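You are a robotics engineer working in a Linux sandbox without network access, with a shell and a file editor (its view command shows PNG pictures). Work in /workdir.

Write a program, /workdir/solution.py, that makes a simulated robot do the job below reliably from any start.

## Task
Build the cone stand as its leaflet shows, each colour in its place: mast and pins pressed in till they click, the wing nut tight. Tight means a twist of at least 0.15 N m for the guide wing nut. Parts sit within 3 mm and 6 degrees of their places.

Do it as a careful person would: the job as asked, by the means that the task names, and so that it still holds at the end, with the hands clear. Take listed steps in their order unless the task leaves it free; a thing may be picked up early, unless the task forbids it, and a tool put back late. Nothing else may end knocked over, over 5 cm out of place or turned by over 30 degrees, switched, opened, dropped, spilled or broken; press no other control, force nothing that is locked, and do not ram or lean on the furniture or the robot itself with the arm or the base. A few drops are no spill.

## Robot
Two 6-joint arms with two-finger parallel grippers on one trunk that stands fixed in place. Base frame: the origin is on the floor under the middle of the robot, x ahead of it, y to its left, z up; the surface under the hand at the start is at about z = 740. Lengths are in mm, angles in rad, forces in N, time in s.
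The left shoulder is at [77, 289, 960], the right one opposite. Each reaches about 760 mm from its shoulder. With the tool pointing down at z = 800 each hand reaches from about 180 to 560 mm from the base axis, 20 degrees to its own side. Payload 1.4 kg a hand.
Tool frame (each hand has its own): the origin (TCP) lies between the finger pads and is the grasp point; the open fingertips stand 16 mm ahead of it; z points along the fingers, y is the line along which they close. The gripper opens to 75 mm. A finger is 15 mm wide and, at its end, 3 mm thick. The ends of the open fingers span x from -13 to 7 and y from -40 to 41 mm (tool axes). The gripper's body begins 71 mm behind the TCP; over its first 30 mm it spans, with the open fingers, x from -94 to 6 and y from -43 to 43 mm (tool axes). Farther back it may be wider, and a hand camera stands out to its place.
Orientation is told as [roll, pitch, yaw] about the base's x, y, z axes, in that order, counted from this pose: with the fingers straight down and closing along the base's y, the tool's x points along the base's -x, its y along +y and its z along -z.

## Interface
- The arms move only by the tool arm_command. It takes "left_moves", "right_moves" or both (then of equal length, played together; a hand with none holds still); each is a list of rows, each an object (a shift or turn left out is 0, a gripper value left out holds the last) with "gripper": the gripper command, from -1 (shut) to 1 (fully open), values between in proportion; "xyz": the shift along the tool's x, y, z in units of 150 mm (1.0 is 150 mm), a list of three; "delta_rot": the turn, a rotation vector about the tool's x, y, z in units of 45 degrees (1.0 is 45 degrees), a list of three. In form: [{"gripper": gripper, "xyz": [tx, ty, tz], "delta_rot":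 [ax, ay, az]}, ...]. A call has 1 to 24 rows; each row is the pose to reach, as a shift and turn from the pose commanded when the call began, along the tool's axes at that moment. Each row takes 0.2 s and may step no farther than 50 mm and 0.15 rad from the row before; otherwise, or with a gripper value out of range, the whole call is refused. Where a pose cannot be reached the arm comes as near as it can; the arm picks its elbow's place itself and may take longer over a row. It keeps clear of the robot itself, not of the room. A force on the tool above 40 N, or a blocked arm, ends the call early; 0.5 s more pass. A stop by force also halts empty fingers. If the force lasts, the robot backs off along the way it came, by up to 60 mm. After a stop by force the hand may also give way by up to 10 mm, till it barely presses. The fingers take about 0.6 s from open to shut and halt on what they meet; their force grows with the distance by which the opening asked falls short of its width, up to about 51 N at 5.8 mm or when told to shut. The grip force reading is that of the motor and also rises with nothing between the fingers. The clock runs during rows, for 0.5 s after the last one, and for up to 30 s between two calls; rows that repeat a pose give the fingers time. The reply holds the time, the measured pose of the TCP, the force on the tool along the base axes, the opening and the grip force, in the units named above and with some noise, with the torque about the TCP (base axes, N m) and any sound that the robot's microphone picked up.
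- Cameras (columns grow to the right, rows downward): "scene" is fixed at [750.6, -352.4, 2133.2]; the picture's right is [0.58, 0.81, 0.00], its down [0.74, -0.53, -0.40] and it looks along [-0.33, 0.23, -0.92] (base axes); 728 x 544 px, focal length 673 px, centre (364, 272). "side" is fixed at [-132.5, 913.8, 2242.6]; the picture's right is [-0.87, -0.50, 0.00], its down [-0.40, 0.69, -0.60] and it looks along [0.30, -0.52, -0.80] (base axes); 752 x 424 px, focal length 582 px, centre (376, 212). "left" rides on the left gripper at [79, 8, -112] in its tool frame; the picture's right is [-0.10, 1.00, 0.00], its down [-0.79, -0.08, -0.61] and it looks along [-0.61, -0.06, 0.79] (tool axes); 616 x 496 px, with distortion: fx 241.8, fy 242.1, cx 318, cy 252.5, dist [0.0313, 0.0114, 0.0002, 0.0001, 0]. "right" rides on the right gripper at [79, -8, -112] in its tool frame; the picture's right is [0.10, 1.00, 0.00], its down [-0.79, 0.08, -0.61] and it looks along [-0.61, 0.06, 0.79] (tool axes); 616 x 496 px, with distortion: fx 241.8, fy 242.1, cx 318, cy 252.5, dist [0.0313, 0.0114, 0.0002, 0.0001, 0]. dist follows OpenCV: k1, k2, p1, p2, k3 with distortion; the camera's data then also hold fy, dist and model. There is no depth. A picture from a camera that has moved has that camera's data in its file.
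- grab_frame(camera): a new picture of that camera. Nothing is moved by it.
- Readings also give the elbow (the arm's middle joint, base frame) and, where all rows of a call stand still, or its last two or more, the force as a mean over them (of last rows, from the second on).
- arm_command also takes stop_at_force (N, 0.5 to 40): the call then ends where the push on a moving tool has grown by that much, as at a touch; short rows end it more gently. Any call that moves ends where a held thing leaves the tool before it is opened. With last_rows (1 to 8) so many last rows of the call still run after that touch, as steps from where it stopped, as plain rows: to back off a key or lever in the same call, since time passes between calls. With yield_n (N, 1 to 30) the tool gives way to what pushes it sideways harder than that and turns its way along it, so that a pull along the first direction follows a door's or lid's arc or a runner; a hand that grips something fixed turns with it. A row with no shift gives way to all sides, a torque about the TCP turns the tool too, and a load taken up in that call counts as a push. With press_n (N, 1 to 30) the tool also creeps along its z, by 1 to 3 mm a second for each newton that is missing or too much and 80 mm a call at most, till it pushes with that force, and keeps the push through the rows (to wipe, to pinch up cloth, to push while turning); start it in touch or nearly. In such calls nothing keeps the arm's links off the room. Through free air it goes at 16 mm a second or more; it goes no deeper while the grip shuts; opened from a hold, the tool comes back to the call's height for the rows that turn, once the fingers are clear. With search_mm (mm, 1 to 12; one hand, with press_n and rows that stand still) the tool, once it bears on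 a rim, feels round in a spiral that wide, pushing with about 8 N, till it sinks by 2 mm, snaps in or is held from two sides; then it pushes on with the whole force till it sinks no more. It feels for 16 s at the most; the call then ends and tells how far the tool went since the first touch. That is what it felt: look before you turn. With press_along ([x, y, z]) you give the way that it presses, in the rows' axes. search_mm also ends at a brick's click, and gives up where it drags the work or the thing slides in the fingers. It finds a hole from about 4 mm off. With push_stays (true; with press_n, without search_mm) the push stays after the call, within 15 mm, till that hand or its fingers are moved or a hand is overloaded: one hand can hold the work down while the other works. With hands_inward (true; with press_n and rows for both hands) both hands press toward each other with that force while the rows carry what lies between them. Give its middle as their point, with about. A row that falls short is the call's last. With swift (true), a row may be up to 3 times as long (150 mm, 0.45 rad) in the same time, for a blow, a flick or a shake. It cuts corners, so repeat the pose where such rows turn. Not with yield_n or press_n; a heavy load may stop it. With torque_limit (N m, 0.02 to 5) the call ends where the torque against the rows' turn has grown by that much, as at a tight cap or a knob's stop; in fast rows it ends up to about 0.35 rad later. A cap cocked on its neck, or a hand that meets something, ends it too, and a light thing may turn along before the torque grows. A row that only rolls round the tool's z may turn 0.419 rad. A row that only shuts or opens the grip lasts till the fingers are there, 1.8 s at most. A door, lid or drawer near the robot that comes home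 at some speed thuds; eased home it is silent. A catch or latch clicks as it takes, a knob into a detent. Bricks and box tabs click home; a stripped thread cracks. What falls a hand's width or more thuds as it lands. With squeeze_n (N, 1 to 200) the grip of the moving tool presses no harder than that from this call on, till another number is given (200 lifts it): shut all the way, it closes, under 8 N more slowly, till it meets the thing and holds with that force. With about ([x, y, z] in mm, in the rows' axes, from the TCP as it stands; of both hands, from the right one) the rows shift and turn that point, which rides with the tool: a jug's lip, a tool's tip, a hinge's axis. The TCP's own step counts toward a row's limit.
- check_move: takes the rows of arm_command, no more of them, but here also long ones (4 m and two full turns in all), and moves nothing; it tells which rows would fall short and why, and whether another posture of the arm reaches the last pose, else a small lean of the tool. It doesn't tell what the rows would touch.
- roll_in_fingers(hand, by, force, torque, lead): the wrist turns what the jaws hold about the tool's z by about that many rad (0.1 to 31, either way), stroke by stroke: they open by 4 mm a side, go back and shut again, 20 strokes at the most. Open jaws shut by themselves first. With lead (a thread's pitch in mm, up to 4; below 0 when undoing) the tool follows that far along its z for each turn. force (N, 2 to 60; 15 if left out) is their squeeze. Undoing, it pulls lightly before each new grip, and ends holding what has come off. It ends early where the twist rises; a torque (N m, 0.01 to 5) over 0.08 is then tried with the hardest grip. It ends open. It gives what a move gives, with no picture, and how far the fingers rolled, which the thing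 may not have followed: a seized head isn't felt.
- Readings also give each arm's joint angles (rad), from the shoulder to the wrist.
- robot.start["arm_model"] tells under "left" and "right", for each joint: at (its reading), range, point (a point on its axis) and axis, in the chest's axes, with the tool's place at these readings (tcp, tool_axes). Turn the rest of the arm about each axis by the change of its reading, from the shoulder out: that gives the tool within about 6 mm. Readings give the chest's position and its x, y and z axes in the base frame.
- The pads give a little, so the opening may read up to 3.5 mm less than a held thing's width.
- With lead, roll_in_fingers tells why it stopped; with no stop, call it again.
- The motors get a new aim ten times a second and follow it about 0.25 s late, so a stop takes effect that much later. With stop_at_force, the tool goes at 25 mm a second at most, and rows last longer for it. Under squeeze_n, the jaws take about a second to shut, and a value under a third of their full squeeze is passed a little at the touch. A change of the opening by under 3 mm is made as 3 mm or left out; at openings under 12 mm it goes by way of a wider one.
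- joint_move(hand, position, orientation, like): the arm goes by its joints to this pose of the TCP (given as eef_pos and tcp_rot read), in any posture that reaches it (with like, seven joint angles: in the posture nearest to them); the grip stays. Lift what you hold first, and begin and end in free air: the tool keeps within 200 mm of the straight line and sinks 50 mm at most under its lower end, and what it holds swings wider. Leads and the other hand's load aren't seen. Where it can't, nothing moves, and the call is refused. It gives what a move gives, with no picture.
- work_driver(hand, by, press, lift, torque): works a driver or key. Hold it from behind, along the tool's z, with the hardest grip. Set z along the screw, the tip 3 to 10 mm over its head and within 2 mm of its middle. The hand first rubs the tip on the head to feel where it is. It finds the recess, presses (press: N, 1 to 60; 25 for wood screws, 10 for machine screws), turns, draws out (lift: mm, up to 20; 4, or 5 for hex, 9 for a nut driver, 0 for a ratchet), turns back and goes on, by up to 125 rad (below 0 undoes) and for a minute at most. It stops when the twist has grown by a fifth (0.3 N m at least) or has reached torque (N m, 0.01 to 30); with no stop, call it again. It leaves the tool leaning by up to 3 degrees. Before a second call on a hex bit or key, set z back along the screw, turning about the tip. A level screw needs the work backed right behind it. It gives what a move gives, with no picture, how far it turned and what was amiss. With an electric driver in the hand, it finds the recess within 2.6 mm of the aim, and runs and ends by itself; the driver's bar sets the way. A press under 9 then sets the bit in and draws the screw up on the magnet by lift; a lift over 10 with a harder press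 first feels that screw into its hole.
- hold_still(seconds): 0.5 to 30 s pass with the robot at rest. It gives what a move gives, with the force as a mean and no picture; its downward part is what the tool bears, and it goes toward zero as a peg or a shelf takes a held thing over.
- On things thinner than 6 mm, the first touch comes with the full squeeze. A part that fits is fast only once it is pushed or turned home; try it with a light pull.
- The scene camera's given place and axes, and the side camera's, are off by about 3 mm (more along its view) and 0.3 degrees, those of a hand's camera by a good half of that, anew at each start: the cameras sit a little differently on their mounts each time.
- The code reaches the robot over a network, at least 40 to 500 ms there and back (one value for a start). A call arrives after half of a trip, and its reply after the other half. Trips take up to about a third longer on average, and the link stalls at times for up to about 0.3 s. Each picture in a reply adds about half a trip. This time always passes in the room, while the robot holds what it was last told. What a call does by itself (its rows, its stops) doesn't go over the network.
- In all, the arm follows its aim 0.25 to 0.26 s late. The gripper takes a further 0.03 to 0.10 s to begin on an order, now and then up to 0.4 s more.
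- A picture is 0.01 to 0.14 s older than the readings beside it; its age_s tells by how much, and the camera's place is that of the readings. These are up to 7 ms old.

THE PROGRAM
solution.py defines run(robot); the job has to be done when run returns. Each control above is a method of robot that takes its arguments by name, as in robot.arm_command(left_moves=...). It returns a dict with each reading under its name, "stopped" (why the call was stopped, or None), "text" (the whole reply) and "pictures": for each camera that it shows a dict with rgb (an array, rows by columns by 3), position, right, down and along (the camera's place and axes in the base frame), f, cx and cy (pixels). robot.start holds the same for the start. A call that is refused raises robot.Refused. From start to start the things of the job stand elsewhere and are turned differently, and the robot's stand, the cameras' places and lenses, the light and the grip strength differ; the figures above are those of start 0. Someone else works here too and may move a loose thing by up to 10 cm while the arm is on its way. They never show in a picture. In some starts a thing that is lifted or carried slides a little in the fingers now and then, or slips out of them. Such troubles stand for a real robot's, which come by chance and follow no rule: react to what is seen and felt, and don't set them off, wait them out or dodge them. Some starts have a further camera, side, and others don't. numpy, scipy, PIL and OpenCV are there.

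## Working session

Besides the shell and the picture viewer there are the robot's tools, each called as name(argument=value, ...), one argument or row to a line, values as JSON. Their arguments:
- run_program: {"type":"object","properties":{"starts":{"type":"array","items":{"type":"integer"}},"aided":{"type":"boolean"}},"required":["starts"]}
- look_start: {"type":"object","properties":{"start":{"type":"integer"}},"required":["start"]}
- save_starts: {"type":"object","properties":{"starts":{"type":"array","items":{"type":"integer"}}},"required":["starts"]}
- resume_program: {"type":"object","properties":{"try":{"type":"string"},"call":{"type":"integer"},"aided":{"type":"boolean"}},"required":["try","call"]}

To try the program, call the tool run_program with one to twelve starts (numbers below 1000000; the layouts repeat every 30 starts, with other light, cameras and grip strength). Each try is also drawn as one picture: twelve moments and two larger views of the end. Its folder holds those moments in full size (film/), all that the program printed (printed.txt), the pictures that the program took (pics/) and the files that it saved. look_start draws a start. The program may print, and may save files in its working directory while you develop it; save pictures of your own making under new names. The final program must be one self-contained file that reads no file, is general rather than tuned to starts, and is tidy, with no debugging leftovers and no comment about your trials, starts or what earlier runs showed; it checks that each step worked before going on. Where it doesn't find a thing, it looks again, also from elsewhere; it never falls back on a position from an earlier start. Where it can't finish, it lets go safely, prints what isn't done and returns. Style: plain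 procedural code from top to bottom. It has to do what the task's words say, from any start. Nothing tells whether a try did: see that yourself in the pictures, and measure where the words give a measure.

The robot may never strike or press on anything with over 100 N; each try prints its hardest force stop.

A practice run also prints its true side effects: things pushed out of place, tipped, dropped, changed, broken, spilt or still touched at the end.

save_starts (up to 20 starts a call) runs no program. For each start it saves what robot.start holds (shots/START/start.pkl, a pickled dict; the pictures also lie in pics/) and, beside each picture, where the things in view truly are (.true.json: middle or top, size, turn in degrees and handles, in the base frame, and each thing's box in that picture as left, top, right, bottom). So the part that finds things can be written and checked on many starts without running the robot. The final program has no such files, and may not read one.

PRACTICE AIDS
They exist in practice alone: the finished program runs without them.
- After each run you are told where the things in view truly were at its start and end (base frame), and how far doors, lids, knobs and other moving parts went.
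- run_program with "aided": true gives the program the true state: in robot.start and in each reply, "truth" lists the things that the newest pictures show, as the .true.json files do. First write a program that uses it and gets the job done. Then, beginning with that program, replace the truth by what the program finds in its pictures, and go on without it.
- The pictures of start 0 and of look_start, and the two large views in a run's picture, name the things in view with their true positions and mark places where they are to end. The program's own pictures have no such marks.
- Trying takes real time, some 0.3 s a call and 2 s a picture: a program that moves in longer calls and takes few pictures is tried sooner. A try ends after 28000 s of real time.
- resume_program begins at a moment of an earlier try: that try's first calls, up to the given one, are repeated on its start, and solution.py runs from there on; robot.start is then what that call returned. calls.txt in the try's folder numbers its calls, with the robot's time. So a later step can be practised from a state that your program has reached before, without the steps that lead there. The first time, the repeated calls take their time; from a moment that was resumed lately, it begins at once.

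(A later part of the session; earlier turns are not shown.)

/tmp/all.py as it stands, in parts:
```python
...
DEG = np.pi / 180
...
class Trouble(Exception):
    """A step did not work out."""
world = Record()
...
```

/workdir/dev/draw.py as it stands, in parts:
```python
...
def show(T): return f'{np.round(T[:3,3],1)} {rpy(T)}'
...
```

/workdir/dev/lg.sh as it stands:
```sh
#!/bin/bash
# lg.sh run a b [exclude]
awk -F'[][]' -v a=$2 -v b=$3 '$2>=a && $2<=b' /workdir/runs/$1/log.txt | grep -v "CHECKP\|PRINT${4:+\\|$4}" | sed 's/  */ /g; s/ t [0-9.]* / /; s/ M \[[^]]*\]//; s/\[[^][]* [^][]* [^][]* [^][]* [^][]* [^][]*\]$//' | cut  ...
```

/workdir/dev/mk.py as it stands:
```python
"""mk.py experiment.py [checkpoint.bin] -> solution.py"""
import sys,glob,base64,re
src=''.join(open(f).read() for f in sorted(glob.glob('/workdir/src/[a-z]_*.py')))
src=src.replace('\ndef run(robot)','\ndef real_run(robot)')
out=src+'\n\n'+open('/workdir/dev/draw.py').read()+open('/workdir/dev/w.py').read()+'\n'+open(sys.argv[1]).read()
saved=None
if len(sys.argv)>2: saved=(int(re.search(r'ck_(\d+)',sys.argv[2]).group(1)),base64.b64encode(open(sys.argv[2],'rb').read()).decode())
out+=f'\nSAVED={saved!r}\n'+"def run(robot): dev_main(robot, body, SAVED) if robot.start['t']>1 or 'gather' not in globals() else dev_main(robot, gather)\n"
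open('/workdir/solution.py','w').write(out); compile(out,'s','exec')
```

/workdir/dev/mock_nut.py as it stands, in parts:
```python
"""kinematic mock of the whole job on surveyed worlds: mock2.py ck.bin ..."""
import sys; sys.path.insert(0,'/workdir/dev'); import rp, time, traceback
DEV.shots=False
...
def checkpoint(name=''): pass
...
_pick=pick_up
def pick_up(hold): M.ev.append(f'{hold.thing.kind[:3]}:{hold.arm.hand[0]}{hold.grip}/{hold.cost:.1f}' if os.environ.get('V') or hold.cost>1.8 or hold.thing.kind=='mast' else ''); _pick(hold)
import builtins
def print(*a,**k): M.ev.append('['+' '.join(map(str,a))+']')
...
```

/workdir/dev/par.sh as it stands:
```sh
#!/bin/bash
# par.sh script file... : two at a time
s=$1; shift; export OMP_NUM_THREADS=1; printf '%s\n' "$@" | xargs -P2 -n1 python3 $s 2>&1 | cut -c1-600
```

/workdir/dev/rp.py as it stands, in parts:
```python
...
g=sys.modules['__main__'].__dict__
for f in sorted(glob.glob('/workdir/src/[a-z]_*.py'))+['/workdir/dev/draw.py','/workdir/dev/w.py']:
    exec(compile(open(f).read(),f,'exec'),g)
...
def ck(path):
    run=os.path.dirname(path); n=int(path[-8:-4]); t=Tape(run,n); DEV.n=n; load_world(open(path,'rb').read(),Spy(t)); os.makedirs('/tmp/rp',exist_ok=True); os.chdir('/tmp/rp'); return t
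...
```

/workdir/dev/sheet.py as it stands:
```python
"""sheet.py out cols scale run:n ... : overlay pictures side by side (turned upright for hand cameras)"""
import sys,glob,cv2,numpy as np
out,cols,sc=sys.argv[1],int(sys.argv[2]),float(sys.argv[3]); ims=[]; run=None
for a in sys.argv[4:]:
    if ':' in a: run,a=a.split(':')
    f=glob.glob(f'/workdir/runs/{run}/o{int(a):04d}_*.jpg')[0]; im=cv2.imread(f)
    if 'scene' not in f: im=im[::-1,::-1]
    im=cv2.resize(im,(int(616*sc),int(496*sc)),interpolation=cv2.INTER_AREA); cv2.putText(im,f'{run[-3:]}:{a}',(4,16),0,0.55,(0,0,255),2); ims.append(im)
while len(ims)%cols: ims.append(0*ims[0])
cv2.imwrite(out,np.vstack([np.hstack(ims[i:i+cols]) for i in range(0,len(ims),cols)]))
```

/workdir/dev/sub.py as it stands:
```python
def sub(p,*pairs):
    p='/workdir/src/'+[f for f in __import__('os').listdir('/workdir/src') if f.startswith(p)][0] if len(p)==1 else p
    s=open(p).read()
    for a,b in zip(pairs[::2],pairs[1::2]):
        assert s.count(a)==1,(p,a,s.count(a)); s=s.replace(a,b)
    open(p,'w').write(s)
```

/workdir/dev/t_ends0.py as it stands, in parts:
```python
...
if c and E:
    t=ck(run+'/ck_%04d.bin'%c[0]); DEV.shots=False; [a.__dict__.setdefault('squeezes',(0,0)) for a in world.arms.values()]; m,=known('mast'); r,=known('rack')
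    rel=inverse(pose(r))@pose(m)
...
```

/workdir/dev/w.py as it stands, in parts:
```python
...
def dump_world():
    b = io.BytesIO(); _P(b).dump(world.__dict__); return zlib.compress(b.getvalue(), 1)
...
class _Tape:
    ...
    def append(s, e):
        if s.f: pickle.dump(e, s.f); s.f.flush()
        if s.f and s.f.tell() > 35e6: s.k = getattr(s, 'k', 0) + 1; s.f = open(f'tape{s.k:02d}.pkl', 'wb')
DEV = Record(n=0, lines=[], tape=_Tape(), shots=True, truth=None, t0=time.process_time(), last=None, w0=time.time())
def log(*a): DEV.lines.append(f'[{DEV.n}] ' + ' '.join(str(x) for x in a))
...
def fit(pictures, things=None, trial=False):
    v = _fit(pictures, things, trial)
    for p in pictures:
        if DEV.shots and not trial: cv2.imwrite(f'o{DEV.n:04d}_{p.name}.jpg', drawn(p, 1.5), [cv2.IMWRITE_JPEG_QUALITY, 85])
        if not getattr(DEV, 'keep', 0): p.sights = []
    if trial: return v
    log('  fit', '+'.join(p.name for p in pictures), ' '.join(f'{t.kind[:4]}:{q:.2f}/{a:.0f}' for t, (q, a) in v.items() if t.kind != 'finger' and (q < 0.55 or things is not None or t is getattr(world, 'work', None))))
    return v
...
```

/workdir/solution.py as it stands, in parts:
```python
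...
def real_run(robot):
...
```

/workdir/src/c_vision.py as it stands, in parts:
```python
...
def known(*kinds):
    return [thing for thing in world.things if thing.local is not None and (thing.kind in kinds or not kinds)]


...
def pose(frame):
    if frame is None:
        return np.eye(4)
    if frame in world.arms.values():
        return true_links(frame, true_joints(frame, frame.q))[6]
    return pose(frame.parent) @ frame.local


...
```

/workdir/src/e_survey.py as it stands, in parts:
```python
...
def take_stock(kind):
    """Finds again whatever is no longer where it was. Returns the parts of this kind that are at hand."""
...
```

```bash
cd /workdir; sed -i "s#glob.glob('/workdir/src/\[a-z\]_\*.py')#glob.glob(os.environ.get('SRC','/workdir/src')+'/[a-z]_*.py')#" dev/rp.py; ls old; cat > dev/mk_nutck.py <<'EOF'
import sys; sys.path.insert(0,'/workdir/dev'); import rp
for path in sys.argv[1:]:
    ck(path); DEV.shots=False; world.variety=0; world.shyness=0
    try:
        take_stock('nut')
        d='/tmp/nut/'+path.split('/')[-2]; os.makedirs(d,exist_ok=True); open(d+'/ck_%04d.bin'%DEV.n,'wb').write(dump_world()); print(d,DEV.n,show(pose(*known('nut'))))
    except BaseException as e: print(path,repr(e))
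EOF
for v in 047 049 051; do s=/workdir/old/src_$v; [ -d $s ] || s=/workdir/old/src_051; SRC=$s dev/par.sh dev/mk_nutck.py $(tr ' ' '\n' < dev/cks_nut.txt | grep /${v}_); done;  time V=1 dev/par.sh dev/mock_nut.py /tmp/nut/*/ck*.bin
```

```text
src_039
src_044
src_047
src_049
src_051
/tmp/nut/047_start121 739 [ 559.5 -487.1  746.1] [ 91.3  16.1 -28.1]
/tmp/nut/047_start142 820 [ 317.9 -231.2  747.1] [ 91.2  -0.7 146.8]
/tmp/nut/047_start124 838 [ 548.2 -323.3  754.3] [ 90.4 -14.7 -36.9]
/tmp/nut/047_start128 841 [ 296.4 -173.9  758.4] [118.1   0.8 120. ]
/tmp/nut/049_start168 889 [ 356.  -278.2  754.6] [91.7 18.3 -6.3]
/tmp/nut/049_start159 977 [ 239.7 -306.5  747. ] [ 85.8  22.6 170.7]
/tmp/nut/049_start162 895 [ 534.8 -335.2  754.1] [  90.6   13.4 -177. ]
/tmp/nut/049_start152 739 [ 479.5 -430.3  754.3] [89.8 17.3 11.5]
/tmp/nut/049_start167 997 [ 318.6 -377.5  755.3] [91.7 17.1 86.4]
/tmp/nut/051_start170 951 [ 495.6 -238.6  754.9] [ 91.2  17.1 -28.8]
/tmp/nut/051_start160 838 [ 321.5 -473.6  753.6] [ 86.8 -14.2 -67.1]
/tmp/nut/051_start173 927 [ 499.8 -208.6  754.5] [89.8 17.3  8.2]
/workdir/runs/051_start198/ck_1153.bin RuntimeError('call cap')
/tmp/nut/051_start182 775 [ 481.8 -431.5  754.4] [91.1 16.3 13. ]
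Traceback (most recent call last):
  File "/workdir/dev/mock_nut.py", line 56, in <module>
    do(screw_on,'nut',known('mast')[0],0,0,MAST_LENGTH+14)
    ~~^^^^^^^^^^^^^^^^^^^^^^^^^^^^^^^^^^^^^^^^^^^^^^^^^^^^
  File "/workdir/dev/mock_nut.py", line 39, in do
    try: return _do(*s)
                ~~~^^^^
  File "/workdir/src/i_run.py", line 15, in do
    return (world.slip and after_slip(seat)) or step(seat)
                                                ~~~~^^^^^^
  File "/workdir/dev/mock_nut.py", line 48, in screw_on
    take(seat); return 1
    ~~~~^^^^^^
  File "/workdir/src/g_job.py", line 243, in take
    onward = arm.proper and present_hold(arm, seat_pose(seat), seat.turns[arm.hand], seat.moves, 0)
             ^^^^^^^^^^
AttributeError: 'NoneType' object has no attribute 'proper'
Traceback (most recent call last):
  File "/workdir/dev/mock_nut.py", line 56, in <module>
    do(screw_on,'nut',known('mast')[0],0,0,MAST_LENGTH+14)
    ~~^^^^^^^^^^^^^^^^^^^^^^^^^^^^^^^^^^^^^^^^^^^^^^^^^^^^
  File "/workdir/dev/mock_nut.py", line 39, in do
    try: return _do(*s)
                ~~~^^^^
  File "/workdir/src/i_run.py", line 15, in do
    return (world.slip and after_slip(seat)) or step(seat)
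                                                ~~~~^^^^^^
  File "/workdir/dev/mock_nut.py", line 48, in screw_on
    take(seat); return 1
    ~~~~^^^^^^
  File "/workdir/src/g_job.py", line 243, in take
    onward = arm.proper and present_hold(arm, seat_pose(seat), seat.turns[arm.hand], seat.moves, 0)
             ^^^^^^^^^^
AttributeError: 'NoneType' object has no attribute 'proper'
Traceback (most recent call last):
  File "/workdir/dev/mock_nut.py", line 56, in <module>
    do(screw_on,'nut',known('mast')[0],0,0,MAST_LENGTH+14)
    ~~^^^^^^^^^^^^^^^^^^^^^^^^^^^^^^^^^^^^^^^^^^^^^^^^^^^^
  File "/workdir/dev/mock_nut.py", line 39, in do
    try: return _do(*s)
                ~~~^^^^
  File "/workdir/src/i_run.py", line 15, in do
    return (world.slip and after_slip(seat)) or step(seat)
                                                ~~~~^^^^^^
  File "/workdir/dev/mock_nut.py", line 48, in screw_on
    take(seat); return 1
    ~~~~^^^^^^
  File "/workdir/src/g_job.py", line 243, in take
    onward = arm.proper and present_hold(arm, seat_pose(seat), seat.turns[arm.hand], seat.moves, 0)
             ^^^^^^^^^^
AttributeError: 'NoneType' object has no attribute 'proper'
Traceback (most recent call last):
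  File "/workdir/dev/mock_nut.py", line 56, in <module>
    do(screw_on,'nut',known('mast')[0],0,0,MAST_LENGTH+14)
    ~~^^^^^^^^^^^^^^^^^^^^^^^^^^^^^^^^^^^^^^^^^^^^^^^^^^^^
  File "/workdir/dev/mock_nut.py", line 39, in do
    try: return _do(*s)
                ~~~^^^^
  File "/workdir/src/i_run.py", line 15, in do
    return (world.slip and after_slip(seat)) or step(seat)
                                                ~~~~^^^^^^
  File "/workdir/dev/mock_nut.py", line 48, in screw_on
    take(seat); return 1
    ~~~~^^^^^^
  File "/workdir/src/g_job.py", line 243, in take
    onward = arm.proper and present_hold(arm, seat_pose(seat), seat.turns[arm.hand], seat.moves, 0)
             ^^^^^^^^^^
AttributeError: 'NoneType' object has no attribute 'proper'
Traceback (most recent call last):
  File "/workdir/dev/mock_nut.py", line 56, in <module>
    do(screw_on,'nut',known('mast')[0],0,0,MAST_LENGTH+14)
    ~~^^^^^^^^^^^^^^^^^^^^^^^^^^^^^^^^^^^^^^^^^^^^^^^^^^^^
  File "/workdir/dev/mock_nut.py", line 39, in do
    try: return _do(*s)
                ~~~^^^^
  File "/workdir/src/i_run.py", line 15, in do
    return (world.slip and after_slip(seat)) or step(seat)
                                                ~~~~^^^^^^
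  File "/workdir/dev/mock_nut.py", line 48, in screw_on
    take(seat); return 1
    ~~~~^^^^^^
  File "/workdir/src/g_job.py", line 243, in take
    onward = arm.proper and present_hold(arm, seat_pose(seat), seat.turns[arm.hand], seat.moves, 0)
             ^^^^^^^^^^
AttributeError: 'NoneType' object has no attribute 'proper'
Traceback (most recent call last):
  File "/workdir/dev/mock_nut.py", line 56, in <module>
    do(screw_on,'nut',known('mast')[0],0,0,MAST_LENGTH+14)
    ~~^^^^^^^^^^^^^^^^^^^^^^^^^^^^^^^^^^^^^^^^^^^^^^^^^^^^
  File "/workdir/dev/mock_nut.py", line 39, in do
    try: return _do(*s)
                ~~~^^^^
  File "/workdir/src/i_run.py", line 15, in do
    return (world.slip and after_slip(seat)) or step(seat)
                                                ~~~~^^^^^^
  File "/workdir/dev/mock_nut.py", line 48, in screw_on
    take(seat); return 1
    ~~~~^^^^^^
  File "/workdir/src/g_job.py", line 243, in take
    onward = arm.proper and present_hold(arm, seat_pose(seat), seat.turns[arm.hand], seat.moves, 0)
             ^^^^^^^^^^
AttributeError: 'NoneType' object has no attribute 'proper'
Traceback (most recent call last):
  File "/workdir/dev/mock_nut.py", line 56, in <module>
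    do(screw_on,'nut',known('mast')[0],0,0,MAST_LENGTH+14)
    ~~^^^^^^^^^^^^^^^^^^^^^^^^^^^^^^^^^^^^^^^^^^^^^^^^^^^^
  File "/workdir/dev/mock_nut.py", line 39, in do
    try: return _do(*s)
                ~~~^^^^
  File "/workdir/src/i_run.py", line 15, in do
    return (world.slip and after_slip(seat)) or step(seat)
                                                ~~~~^^^^^^
  File "/workdir/dev/mock_nut.py", line 48, in screw_on
    take(seat); return 1
    ~~~~^^^^^^
  File "/workdir/src/g_job.py", line 243, in take
    onward = arm.proper and present_hold(arm, seat_pose(seat), seat.turns[arm.hand], seat.moves, 0)
             ^^^^^^^^^^
AttributeError: 'NoneType' object has no attribute 'proper'
Traceback (most recent call last):
  File "/workdir/dev/mock_nut.py", line 56, in <module>
    do(screw_on,'nut',known('mast')[0],0,0,MAST_LENGTH+14)
    ~~^^^^^^^^^^^^^^^^^^^^^^^^^^^^^^^^^^^^^^^^^^^^^^^^^^^^
  File "/workdir/dev/mock_nut.py", line 39, in do
    try: return _do(*s)
                ~~~^^^^
  File "/workdir/src/i_run.py", line 15, in do
    return (world.slip and after_slip(seat)) or step(seat)
                                                ~~~~^^^^^^
  File "/workdir/dev/mock_nut.py", line 48, in screw_on
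    take(seat); return 1
    ~~~~^^^^^^
  File "/workdir/src/g_job.py", line 243, in take
    onward = arm.proper and present_hold(arm, seat_pose(seat), seat.turns[arm.hand], seat.moves, 0)
             ^^^^^^^^^^
AttributeError: 'NoneType' object has no attribute 'proper'
Traceback (most recent call last):
  File "/workdir/dev/mock_nut.py", line 56, in <module>
    do(screw_on,'nut',known('mast')[0],0,0,MAST_LENGTH+14)
    ~~^^^^^^^^^^^^^^^^^^^^^^^^^^^^^^^^^^^^^^^^^^^^^^^^^^^^
  File "/workdir/dev/mock_nut.py", line 39, in do
    try: return _do(*s)
                ~~~^^^^
  File "/workdir/src/i_run.py", line 15, in do
    return (world.slip and after_slip(seat)) or step(seat)
                                                ~~~~^^^^^^
  File "/workdir/dev/mock_nut.py", line 48, in screw_on
    take(seat); return 1
    ~~~~^^^^^^
  File "/workdir/src/g_job.py", line 243, in take
    onward = arm.proper and present_hold(arm, seat_pose(seat), seat.turns[arm.hand], seat.moves, 0)
             ^^^^^^^^^^
AttributeError: 'NoneType' object has no attribute 'proper'
Traceback (most recent call last):
  File "/workdir/dev/mock_nut.py", line 56, in <module>
    do(screw_on,'nut',known('mast')[0],0,0,MAST_LENGTH+14)
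    ~~^^^^^^^^^^^^^^^^^^^^^^^^^^^^^^^^^^^^^^^^^^^^^^^^^^^^
  File "/workdir/dev/mock_nut.py", line 39, in do
    try: return _do(*s)
                ~~~^^^^
  File "/workdir/src/i_run.py", line 15, in do
    return (world.slip and after_slip(seat)) or step(seat)
                                                ~~~~^^^^^^
  File "/workdir/dev/mock_nut.py", line 48, in screw_on
    take(seat); return 1
    ~~~~^^^^^^
  File "/workdir/src/g_job.py", line 243, in take
    onward = arm.proper and present_hold(arm, seat_pose(seat), seat.turns[arm.hand], seat.moves, 0)
             ^^^^^^^^^^
AttributeError: 'NoneType' object has no attribute 'proper'
Traceback (most recent call last):
  File "/workdir/dev/mock_nut.py", line 56, in <module>
    do(screw_on,'nut',known('mast')[0],0,0,MAST_LENGTH+14)
    ~~^^^^^^^^^^^^^^^^^^^^^^^^^^^^^^^^^^^^^^^^^^^^^^^^^^^^
  File "/workdir/dev/mock_nut.py", line 39, in do
    try: return _do(*s)
                ~~~^^^^
  File "/workdir/src/i_run.py", line 15, in do
    return (world.slip and after_slip(seat)) or step(seat)
                                                ~~~~^^^^^^
  File "/workdir/dev/mock_nut.py", line 48, in screw_on
    take(seat); return 1
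    ~~~~^^^^^^
  File "/workdir/src/g_job.py", line 243, in take
    onward = arm.proper and present_hold(arm, seat_pose(seat), seat.turns[arm.hand], seat.moves, 0)
             ^^^^^^^^^^
AttributeError: 'NoneType' object has no attribute 'proper'
Traceback (most recent call last):
  File "/workdir/dev/mock_nut.py", line 56, in <module>
    do(screw_on,'nut',known('mast')[0],0,0,MAST_LENGTH+14)
    ~~^^^^^^^^^^^^^^^^^^^^^^^^^^^^^^^^^^^^^^^^^^^^^^^^^^^^
  File "/workdir/dev/mock_nut.py", line 39, in do
    try: return _do(*s)
                ~~~^^^^
  File "/workdir/src/i_run.py", line 15, in do
    return (world.slip and after_slip(seat)) or step(seat)
                                                ~~~~^^^^^^
  File "/workdir/dev/mock_nut.py", line 48, in screw_on
    take(seat); return 1
    ~~~~^^^^^^
  File "/workdir/src/g_job.py", line 243, in take
    onward = arm.proper and present_hold(arm, seat_pose(seat), seat.turns[arm.hand], seat.moves, 0)
             ^^^^^^^^^^
AttributeError: 'NoneType' object has no attribute 'proper'
Traceback (most recent call last):
  File "/workdir/dev/mock_nut.py", line 56, in <module>
    do(screw_on,'nut',known('mast')[0],0,0,MAST_LENGTH+14)
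    ~~^^^^^^^^^^^^^^^^^^^^^^^^^^^^^^^^^^^^^^^^^^^^^^^^^^^^
  File "/workdir/dev/mock_nut.py", line 39, in do
    try: return _do(*s)
                ~~~^^^^
  File "/workdir/src/i_run.py", line 15, in do
    return (world.slip and after_slip(seat)) or step(seat)
                                                ~~~~^^^^^^
  File "/workdir/dev/mock_nut.py", line 48, in screw_on
    take(seat); return 1
    ~~~~^^^^^^
  File "/workdir/src/g_job.py", line 243, in take
    onward = arm.proper and present_hold(arm, seat_pose(seat), seat.turns[arm.hand], seat.moves, 0)
             ^^^^^^^^^^
AttributeError: 'NoneType' object has no attribute 'proper'
real	0m37.520s
user	1m7.914s
sys	0m2.129s
```

```bash
cd /workdir; sed -i "s/else ''); _pick(hold)/else ''); return _pick(hold)/" dev/mock2.py dev/mock_nut.py; sed -i 's/| cut -c1-600/| cut -c1-600 | head -${N:-60}/' dev/par.sh; time V=1 dev/par.sh dev/mock_nut.py /tmp/nut/*/ck*.bin
```

```text
047_start124 cpu 13 [ 548.2 -323.3  754.3] [ 90.4 -14.7 -36.9] nut:r55/4.3 gap-2 lay z1.00 at 350,165 STOP nut:r14/1.0
047_start121 cpu 13 [ 559.5 -487.1  746.1] [ 91.3  16.1 -28.1] nut:r90/4.3 lay z0.00 at 357,215 STOP nut:l17/1.8 gap-2
047_start128 cpu 10 [ 296.4 -173.9  758.4] [118.1   0.8 120. ] nut:r23/2.5 lay z0.00 at 330,307 STOP nut:l16/1.9 gap-2
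047_start142 cpu 11 [ 317.9 -231.2  747.1] [ 91.2  -0.7 146.8] nut:l80/4.3 lay z0.00 at 345,157 STOP nut:l17/2.0 gap-2
049_start152 cpu 11 [ 479.5 -430.3  754.3] [89.8 17.3 11.5] nut:r90/4.2 lay z0.00 at 327,230 STOP nut:l16/1.8 gap-2
049_start162 cpu 13 [ 534.8 -335.2  754.1] [  90.6   13.4 -177. ] nut:r79/4.0 lay z0.00 at 373,115 STOP nut:r16/2.1 gap-2
049_start167 cpu 11 [ 318.6 -377.5  755.3] [91.7 17.1 86.4] nut:r90/4.7 lay z0.00 at 326,225 STOP nut:l16/1.7 gap-2
049_start159 cpu 36 [ 239.7 -306.5  747. ] [ 85.8  22.6 170.7] nut:r75/5.8 lay z0.00 at 432,-320 STOP nut:r26/2.2 gap-2
049_start168 cpu 10 [ 356.  -278.2  754.6] [91.7 18.3 -6.3] nut:r89/4.0 lay z0.00 at 380,-276 STOP nut:r14/1.7 gap-3
051_start160 cpu 14 [ 321.5 -473.6  753.6] [ 86.8 -14.2 -67.1] nut:r54/4.1 lay z1.00 at 350,165 STOP nut:r13/0.9
051_start170 cpu 14 [ 495.6 -238.6  754.9] [ 91.2  17.1 -28.8] nut:r89/4.2 lay z0.00 at 300,143 STOP nut:l16/1.8 gap-2
051_start173 cpu 12 [ 499.8 -208.6  754.5] [89.8 17.3  8.2] nut:r90/4.3 lay z0.00 at 326,240 STOP nut:l16/1.7 gap-2
051_start182 cpu 15 [ 481.8 -431.5  754.4] [91.1 16.3 13. ] nut:r89/4.2 lay z0.00 at 300,158 STOP nut:l16/1.8 gap-2
real	1m39.413s
user	3m2.007s
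sys	0m4.091s
```

```bash
cd /workdir; cat > /tmp/e.py <<'EOF'
import sys; sys.path.insert(0,'/workdir/dev')
from sub import sub
sub('e',"""    yaws, tilts, rolls = world.random.uniform(0, (360, 100, 360), (len(spots), 3)).T * DEG
""","""    yaws, tilts, rolls = world.random.uniform(0, (360, 40 if thing.kind == 'washer' else 100, 360), (len(spots), 3)).T * DEG
""",
"""    return score > 0.3 and fit(pictures[-1:], [thing]).get(thing, (0, 0))[0] > 0.5
""","""    return score > 0.45 and fit(pictures[-1:], [thing]).get(thing, (0, 0))[0] > 0.5
""")
EOF
python3 /tmp/e.py; grep -E "CHECKPOINT|TROUBLE|HUNT|STEP" runs/051_start161/log.txt | sed -n '/^\[4[0-9][0-9]\]/p;/^\[5[0-9][0-9]\]/p' | cut -c1-100 | head -20; grep -E "CHECKPOINT|TROUBLE|HUNT|STEP" runs/051_start171/log.txt | sed -n '/^\[8[0-9][0-9]\]/p' | cut -c1-100| head; cat dev/t_aslant.py; grep -n "def dev_main" -A22 dev/w.py | cut -c1-200
```

```text
[419] CHECKPOINT above pad cpu 58 wall 918 MB 210
[439] TROUBLE the pad has caught on its way down 
[439] CHECKPOINT trouble cpu 61 wall 1002 MB 210
[457] CHECKPOINT above pad cpu 63 wall 1043 MB 210
[497] TROUBLE the pad has left the fingers 
[497] CHECKPOINT trouble cpu 66 wall 1257 MB 210
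[505] TROUBLE the pad has not come to rest in its place 
[505] CHECKPOINT trouble cpu 68 wall 1283 MB 210
[506] HUNT pad
[517] HUNT pad
[596] TROUBLE no pad is to be seen 
[596] CHECKPOINT trouble cpu 95 wall 1489 MB 210
[597] HUNT pad
[802] CHECKPOINT done white cpu 77 wall 2072 MB 240
[802] STEP guide
[814] TROUBLE the guide has left the fingers 
[814] CHECKPOINT trouble cpu 79 wall 2088 MB 240
[815] HUNT guide
[838] CHECKPOINT above guide cpu 84 wall 2127 MB 240
[848] CHECKPOINT done guide cpu 84 wall 2172 MB 240
[848] STEP washer
[870] CHECKPOINT above washer cpu 85 wall 2209 MB 240
[883] TROUBLE the washer has left the fingers 
import sys,time; sys.path.insert(0,'/workdir/dev'); import rp
for a in sys.argv[1:]:
    r,c,kind,z,ns=a.split(':'); t=ck(f'/workdir/runs/{r}/ck_{int(c):04d}.bin'); DEV.shots=False
    thing=next(x for x in world.things if x.kind==kind and x.local is None); pics=[]
    for n in map(int,ns.split(',')):
        note(t.reply(n-1)); p=t.picture(n); aim_roughly(p); fit([p]); pics.append(p)
    t0=time.time(); spots=spots_on_stand(np.r_[thing.last_seen[:2],float(z)],thing.model.radius)
    ok=find_aslant(thing,pics,spots); print(a,len(spots),ok,'%.1fs'%(time.time()-t0),[l[:120] for l in DEV.lines[-2:]]); DEV.lines.clear()
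60:def dev_main(robot, body, saved=None):
61-    spy = Spy(robot); DEV.tape.f = open('tape.pkl', 'wb'); DEV.tape.append((robot.start, saved, []))
62-    try:
63-        if saved:
64-            DEV.n = saved[0]; load_world(base64.b64decode(saved[1]), spy)
65-        body(spy)
66-    except Exception:
67-        tb = traceback.format_exc(); print(tb[-700:]); log(tb)
68-    try: checkpoint('end')
69-    except Exception: flush()
70-def list_things():
71-    for t in world.things: log(t.kind, None if t.local is None else show(pose(t)), sig(t, world.base) if t.local is not None else '')
```

```bash
cd /workdir; cat > dev/job1.py <<'EOF'
_do,_set_up,_survey=do,set_up,survey
def do(*s):
    DEV.k+=1
    if DEV.k<=len(world.done): return world.done[DEV.k-1]
    log('STEP',s[1]); r=_do(*s); world.done.append(r); checkpoint('done '+s[1]); raise Trouble('one step only')
def set_up(robot): pass
def survey(): pass
def body(robot):
    for a in world.arms.values(): a.proper=getattr(a,'proper',True)
    DEV.k=0; DEV.cap=DEV.n+150; real_run(robot)
EOF
python3 dev/mk.py dev/job1.py runs/051_start161/ck_0505.bin
```

```text
(no output)
```

resume_program(
  try="051_start161",
  call=505,
)

```text
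start 161: the program ran to its end; ended at 995 s after 150 calls; force stops 0; side effects: cs felt0 is still touched; cs felt2 is still touched; picture: runs/052_start161/film.png
truly, at the start (base frame, mm): stand base middle [426.0, 81.0, 762.0], turned -90.0 degrees; cone dish middle [235.0, 289.0, 748.0], turned 118.0 degrees; felt pad middle [315.0, -113.0, 760.0], turned 180.0 degrees; cone holder middle [239.0, -241.0, 773.0], turned -17.0 degrees; topstitch cone middle [352.0, 449.0, 798.0], turned -1.0 degrees; cone dish middle [353.0, 349.0, 748.0], turned -177.0 degrees; felt pad middle [315.0, -185.0, 760.0], turned 180.0 degrees; cone holder middle [593.0, -233.0, 765.0], turned 154.0 degrees; topstitch cone middle [497.0, 460.0, 798.0], turned 94.0 degrees; cone dish middle [470.0, 338.0, 748.0], turned -175.0 degrees; felt pad middle [315.0, -257.0, 760.0], turned 180.0 degrees; cone holder middle [561.0, -156.0, 765.0], turned 25.0 degrees; topstitch cone middle [222.0, 461.0, 798.0], turned -59.0 degrees; mast collar middle [211.0, -139.0, 755.0], turned -67.0 degrees; thread guide middle [289.0, 64.0, 758.0], turned -92.0 degrees; brass washer middle [235.0, -185.0, 758.0], turned 180.0 degrees
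truly, at the end (base frame, mm): stand base middle [426.0, 81.0, 762.0], turned -90.0 degrees; cone dish middle [397.0, -13.0, 776.0], turned 71.0 degrees; felt pad middle [394.0, 82.0, 776.0], turned 79.0 degrees; cone holder middle [239.0, -241.0, 773.0], turned -17.0 degrees; topstitch cone middle [352.0, 449.0, 798.0], turned -1.0 degrees; cone dish middle [396.0, 176.0, 776.0], turned 153.0 degrees; felt pad middle [396.0, 176.0, 774.0], turned -134.0 degrees; cone holder middle [593.0, -233.0, 765.0], turned 154.0 degrees; topstitch cone middle [497.0, 460.0, 798.0], turned 94.0 degrees; cone dish middle [395.0, 81.0, 776.0], turned 116.0 degrees; felt pad middle [394.0, 83.0, 787.0], turned -101.0 degrees; cone holder middle [561.0, -156.0, 765.0], turned 25.0 degrees; topstitch cone middle [222.0, 461.0, 798.0], turned -59.0 degrees; mast collar middle [472.0, 82.0, 792.0], turned 92.0 degrees; thread guide middle [289.0, 64.0, 758.0], turned -92.0 degrees; brass washer middle [235.0, -185.0, 758.0], turned 180.0 degrees
pad: the pad has caught on its way down
^^^^^^^^^
  File "solution.py", line 1395, in glide
    return play(arm, np.vstack([joints, joints[-1]]), **options)
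  File "solution.py", line 1355, in play
    reply = command(arm, np.array(commands), opening, **options)
  File "solution.py", line 1317, in command
    reply = note(world.robot.arm_command(**{arm.hand + '_moves': rows_for(arm, commands, opening)}, **options))
                 ~~~~~~~~~~~~~~~~~~~~~~~^^^^^^^^^^^^^^^^^^^^^^^^^^^^^^^^^^^^^^^^^^^^^^^^^^^^^^^^^^^^^^^^^^^^^^
  File "solution.py", line 2903, in call
    if DEV.n > getattr(DEV, 'cap', 1150): raise RuntimeError('call cap')
                                          ^^^^^^^^^^^^^^^^^^^^^^^^^^^^^^
RuntimeError: call cap
```

```bash
cd /workdir; grep -E "CHECKPOINT|TROUBLE|HUNT|STEP|PLAN|ASLANT|CONFIRM|CAUGHT|STOP|SLID|in hand" runs/052_start161/log.txt | cut -c1-170 | head -50;  grep -E "STEP|TROUBLE|CONFIRM|CAUGHT" runs/051_start161/log.txt | sed -n '/^\[[34][0-9][0-9]\]/p' | cut -c1-140 | tail -16
```

```text
[505] STEP pad
[506] HUNT pad
[521] ASLANT 0.75 [363.1  73.  797.2] [-96.4 -14.9 107.5]
[523] PLAN pad ('left', 17, '2.5', '[354.9  70.1 802.4] [-178.3  -40.9   14.1]')
[534] in hand [0.6 0.1 1.8] [ 0.3 -3.6 -2.8] [2.28 0.37 0.67 0.51 1.35 1.02]
[537] in hand [0.3 0.1 2.3] [ 0.3 -3.5 -2.7] [2.07 0.38 0.57 0.42 1.12 1.03]
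[540] in hand [-0.2  0.2  2.8] [ 0.3 -3.6 -2.7] [1.91 0.39 0.52 0.38 0.99 1.03]
[541] CHECKPOINT above pad cpu 11 wall 1243 MB 198
[543] in hand [-0.4  0.2  3.3] [ 0.3 -3.4 -2.7] [1.79 0.4  0.46 0.36 0.88 1.04]
[549] in hand [-0.4  0.2  3.6] [ 0.2 -3.8 -2.6] [1.7  0.41 0.44 0.35 0.81 1.05]
[550] in hand [-0.5  0.3  3.7] [ 0.2 -4.  -2.6] [1.61 0.41 0.42 0.35 0.77 1.06]
[554] in hand [0.9 0.  1.3] [ 0.4 -4.1 -2.7] [0.63 0.35 0.26 0.36 0.63 1.06]
[562] in hand [-0.1  0.4  2.4] [ 0.6  0.7 -2.7] [0.88 0.4  0.5  0.42 1.27 1.25]
[570] in hand [-0.1  0.4  2.5] [ 0.5  1.  -2.5] [0.89 0.4  0.38 0.34 0.95 1.25]
[575] in hand [-0.6  0.2  2.8] [-0.7  8.  -2.3] [1.09 0.42 0.62 0.47 1.41 1.42]
[577] in hand [-0.4  0.2  2.6] [-0.7  8.3 -2.4] [1.09 0.42 0.49 0.4  1.11 1.42]
[579] in hand [0.4 0.2 0.2] [-0.6  6.7 -2.3] [0.68 0.36 0.36 0.39 0.71 1.42]
[589] in hand [0.8 0.2 0.3] [-0.7  6.  -2.2] [0.69 0.36 0.31 0.33 0.66 1.43]
[598] in hand [0.8 0.2 0.3] [-0.7  6.  -2.2] [0.98 0.42 1.84 0.74 3.09 1.57]
[605] in hand [3.6 0.2 1.5] [-0.3  6.7 -3.1] [1.15 0.46 0.62 0.53 1.57 1.71]
[620] CONFIRM pad 0.74/60 -0.83 [-0.2  0.3  5.3] [ 2.4  1.1 -1.7] [0.62 0.49 0.48 0.79 1.01 1.75]
[622] CONFIRM pad 0.64/141 0.53 [ 0.4 -0.3  6.8] [ 0.5 -0.8  0.6] [0.57 0.21 0.45 0.63 0.81 1.75]
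[624] CONFIRM pad 0.64/140 0.53 [ 0.4 -0.3  6.8] [ 0.6 -1.   0.9] [0.56 0.2  0.45 0.62 0.81 1.75]
[624] CAUGHT? 0.65/141 [ 1.  -0.3  6.4] [ 0.5 -1.2 -0.4]
[624] TROUBLE the pad has caught on its way down 
[624] CHECKPOINT trouble cpu 20 wall 1559 MB 198
[625] PLAN pad ('left', 17, '2.5', '[389.5  83.1 785.7] [177.4  53.3 163.4]')
[638] in hand [1.1 0.  0.6] [-0.2  3.5  0.5] [0.86 0.37 0.61 0.59 1.44 1.02]
[641] in hand [ 1.   0.1 -0.1] [-0.   2.3 -0.1] [0.88 0.38 0.41 0.38 1.03 1.02]
[643] in hand [ 1.2  0.1 -0.4] [ 0.   1.9 -0.3] [0.89 0.39 0.35 0.32 0.86 1.03]
[646] in hand [ 1.4  0.1 -0.8] [ 0.1  1.7 -0.3] [0.91 0.4  0.31 0.29 0.77 1.04]
[647] CHECKPOINT above pad cpu 25 wall 1634 MB 198
[649] in hand [ 1.4  0.2 -1.1] [ 0.1  1.7 -0.4] [0.92 0.4  0.29 0.28 0.71 1.05]
    log('STEP',s[1]); r=_do(*s); world.done.append(r); checkpoint('done '+s[1]); raise Trouble('one step only')
[656] CHECKPOINT end cpu 26 wall 1672 MB 198
[320] CONFIRM dish 0.82/116 0.86 [-0.3  0.5  0.3] [ 0.  -0.   0.8] [0.45 0.47 0.43 0.76 0.74 1.75]
[320] STEP pad
[348] CONFIRM pad 0.86/85 0.52 [ 0.1 -0.2 -0.2] [ 0.   0.5 -0.2] [0.63 0.31 0.33 0.64 0.95 1.75]
[348] STEP pad
[376] CONFIRM pad 0.38/76 -0.07 [ 0.5 -0.4  4. ] [-2.8  1.7  2. ] [0.55 0.57 0.5  0.95 0.96 1.75]
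[381] CONFIRM pad 0.27/128 -0.65 [-0.3 -0.3  7.8] [0.  0.5 0.2] [0.7  0.7  4.66 1.75 1.75 1.75]
[383] CONFIRM pad 0.36/106 -0.75 [-1.  0.  9.] [ 1.6 -0.7  0.4] [0.31 0.67 0.37 1.   0.69 1.75]
[383] CAUGHT? 0.35/53 [-2.9  3.2 27.5] [ 16.2 -13.3  -1.3]
[383] TROUBLE the pad has not come to rest in its place 
[432] CONFIRM pad 0.34/37 0.42 [ 0.4 -0.1 -2.4] [ 1.6 -0.1 -1.4] [0.43 0.67 0.72 1.52 1.26 1.75]
[437] CONFIRM pad 0.04/128 -0.02 [-0.7 -0.1  9.7] [-1.4 -1.   1.4] [0.7  0.7  4.66 1.75 1.75 1.75]
[439] CONFIRM pad 0.06/106 -0.93 [-0.4  0.  15.2] [-1.4  0.1 -0.2] [0.7  0.7  4.66 1.75 1.75 1.75]
[439] CAUGHT? 0.77/115 [-2.2 -1.6 40.8] [-50.9  20.9  -8.4]
[439] TROUBLE the pad has caught on its way down 
[497] TROUBLE the pad has left the fingers 
```

```bash
cd /workdir; W=150 dev/lg.sh 051_start161 362 392 "off \[" | head -60; python3 dev/sheet.py /tmp/s.png 3 1.0 051_start161:376 051_start161:381 051_start161:383
```

```text
[362] r 14 [414.8, -119.5, 883.9] F [1.6, -0.9, -2.4] w 50.7 1.6
[363] r 13 [394.0, 82.0, 887.1] F [-0.5, -0.3, 0.1] w 50.5 1.2 stopped in row 13 (right hand): the held thing left the tool; the commanded pose is now
[364] r 2 [388.1, 81.0, 880.8] F [-1.4, -3.1, 0.5] w 50.5 1.6
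[365] load 0.79 [-6. 0. 22.] [0. 0. 0.]
[365] home pad 0.97 gain 0.03 
[365] fit right rack:0.12/9 pad:0.82/50
[365] in hand [-4.8 0. 19.4] [ 0.1 1.5 -0.2] 
[365] rel [14.72 13.1 78.06] 
[366] r 6 [372.7, 67.5, 876.3] F [2.8, 2.1, -0.7] w 50.5 1.6
[367] fit right rack:0.52/79 pad:0.84/50
[367] in hand [-3.9 0.1 18. ] [ 0.1 1.7 -0.3] 
[367] rel [-2.15 -1.32 73.17] 
[368] r 2 [373.0, 67.9, 876.1] F [0.6, 0.1, 2.1] w 50.5 1.9
[369] r 9 [374.4, 71.5, 816.1] F [0.0, -1.5, 3.1] w 51.0 3.6
[370] load 0.35 [ 22. -0. -20.] [0. 0. 0.]
[370] home pad 0.57 gain 0.16 
[370] fit right rack:0.54/152 pad:0.39/54
[370] in hand [21.5 -0. -1.4] [-0.1 3.2 -0.3] 
[371] r 7 [389.7, 85.4, 813.3] F [-0.6, 0.0, 0.1] w 50.5 1.7 stopped in row 7 (right hand): the held thing left the tool; the commanded pose is now th
[372] r 4 [394.5, 88.8, 810.4] F [-3.7, -2.8, 2.1] w 50.5 0.6
[372] sink [-1.59 -1.02 -3.74]
[373] r 3 [394.2, 89.1, 810.8] F [-0.2, -0.8, 1.2] w 50.5 0.9
[374] r 1 [394.1, 89.2, 810.8] F [-0.2, 1.0, -0.1] w 63.6 0.1
[375] r 7 [369.4, 65.0, 828.5] F [3.5, 3.4, -1.7] w 63.6 0.1
[376] home pad 0.46 gain 0.43 
[376] fit right rack:0.51/132 dish:0.38/70 pad:0.38/76
[376] CONFIRM pad 0.38/76 -0.07 [ 0.5 -0.4 4. ] [-2.8 1.7 2. ] 
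[377] r 14 [417.8, -74.2, 1030.9] F [-2.5, -1.0, -5.2] w 63.6 0.1
[378] r 14 [312.0, -391.7, 1148.7] F [1.1, 1.1, -1.9] w 63.6 0.1
[379] l 13 [404.1, 206.0, 1024.0] F [-3.6, 0.5, -3.4] w 63.4 0.0
[380] l 12 [387.3, 52.2, 887.1] F [0.4, 0.1, 2.6] w 63.4 0.0
[381] home pad -0.13 gain 0.16 
[381] fit left pin:0.40/63 pad:0.27/128
[381] CONFIRM pad 0.27/128 -0.65 [-0.3 -0.3 7.8] [0. 0.5 0.2] 
[382] l 12 [393.1, 138.0, 872.3] F [0.4, -0.8, 1.4] w 63.4 0.0
[383] home pad -0.16 gain 0.21 
[383] fit left dish:0.46/69 pin:0.38/41 pad:0.36/106
[383] CONFIRM pad 0.36/106 -0.75 [-1. 0. 9.] [ 1.6 -0.7 0.4] 
[383] home pad 0.25 gain 0.04 
[383] fit left pad:0.35/53
[383] CAUGHT? 0.35/53 [-2.9 3.2 27.5] [ 16.2 -13.3 -1.3]
[383] TROUBLE the pad has not come to rest in its place 
[384] fit scene 
[384] HUNT pad
[385] l 19 [362.4, 464.0, 1056.3] F [1.9, 0.0, 0.3] w 63.4 0.0
[386] l 19 [106.7, 564.2, 1147.8] F [2.2, -0.4, 1.7] w 63.4 0.0
[387] r 11 [106.3, -566.1, 1151.4] F [2.1, 0.2, 1.6] w 63.6 0.0
[388] fit scene 
[389] l 20 [316.9, 236.1, 1155.3] F [0.4, 1.9, 1.6] w 63.4 0.0
[390] l 20 [397.4, -25.9, 830.2] F [-4.5, 3.8, 0.2] w 63.4 0.1
[391] fit left rack:0.44/158 dish:0.40/27
[392] l 16 [334.3, 12.8, 972.5] F [1.1, -0.4, -1.9] w 63.4 0.1
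```

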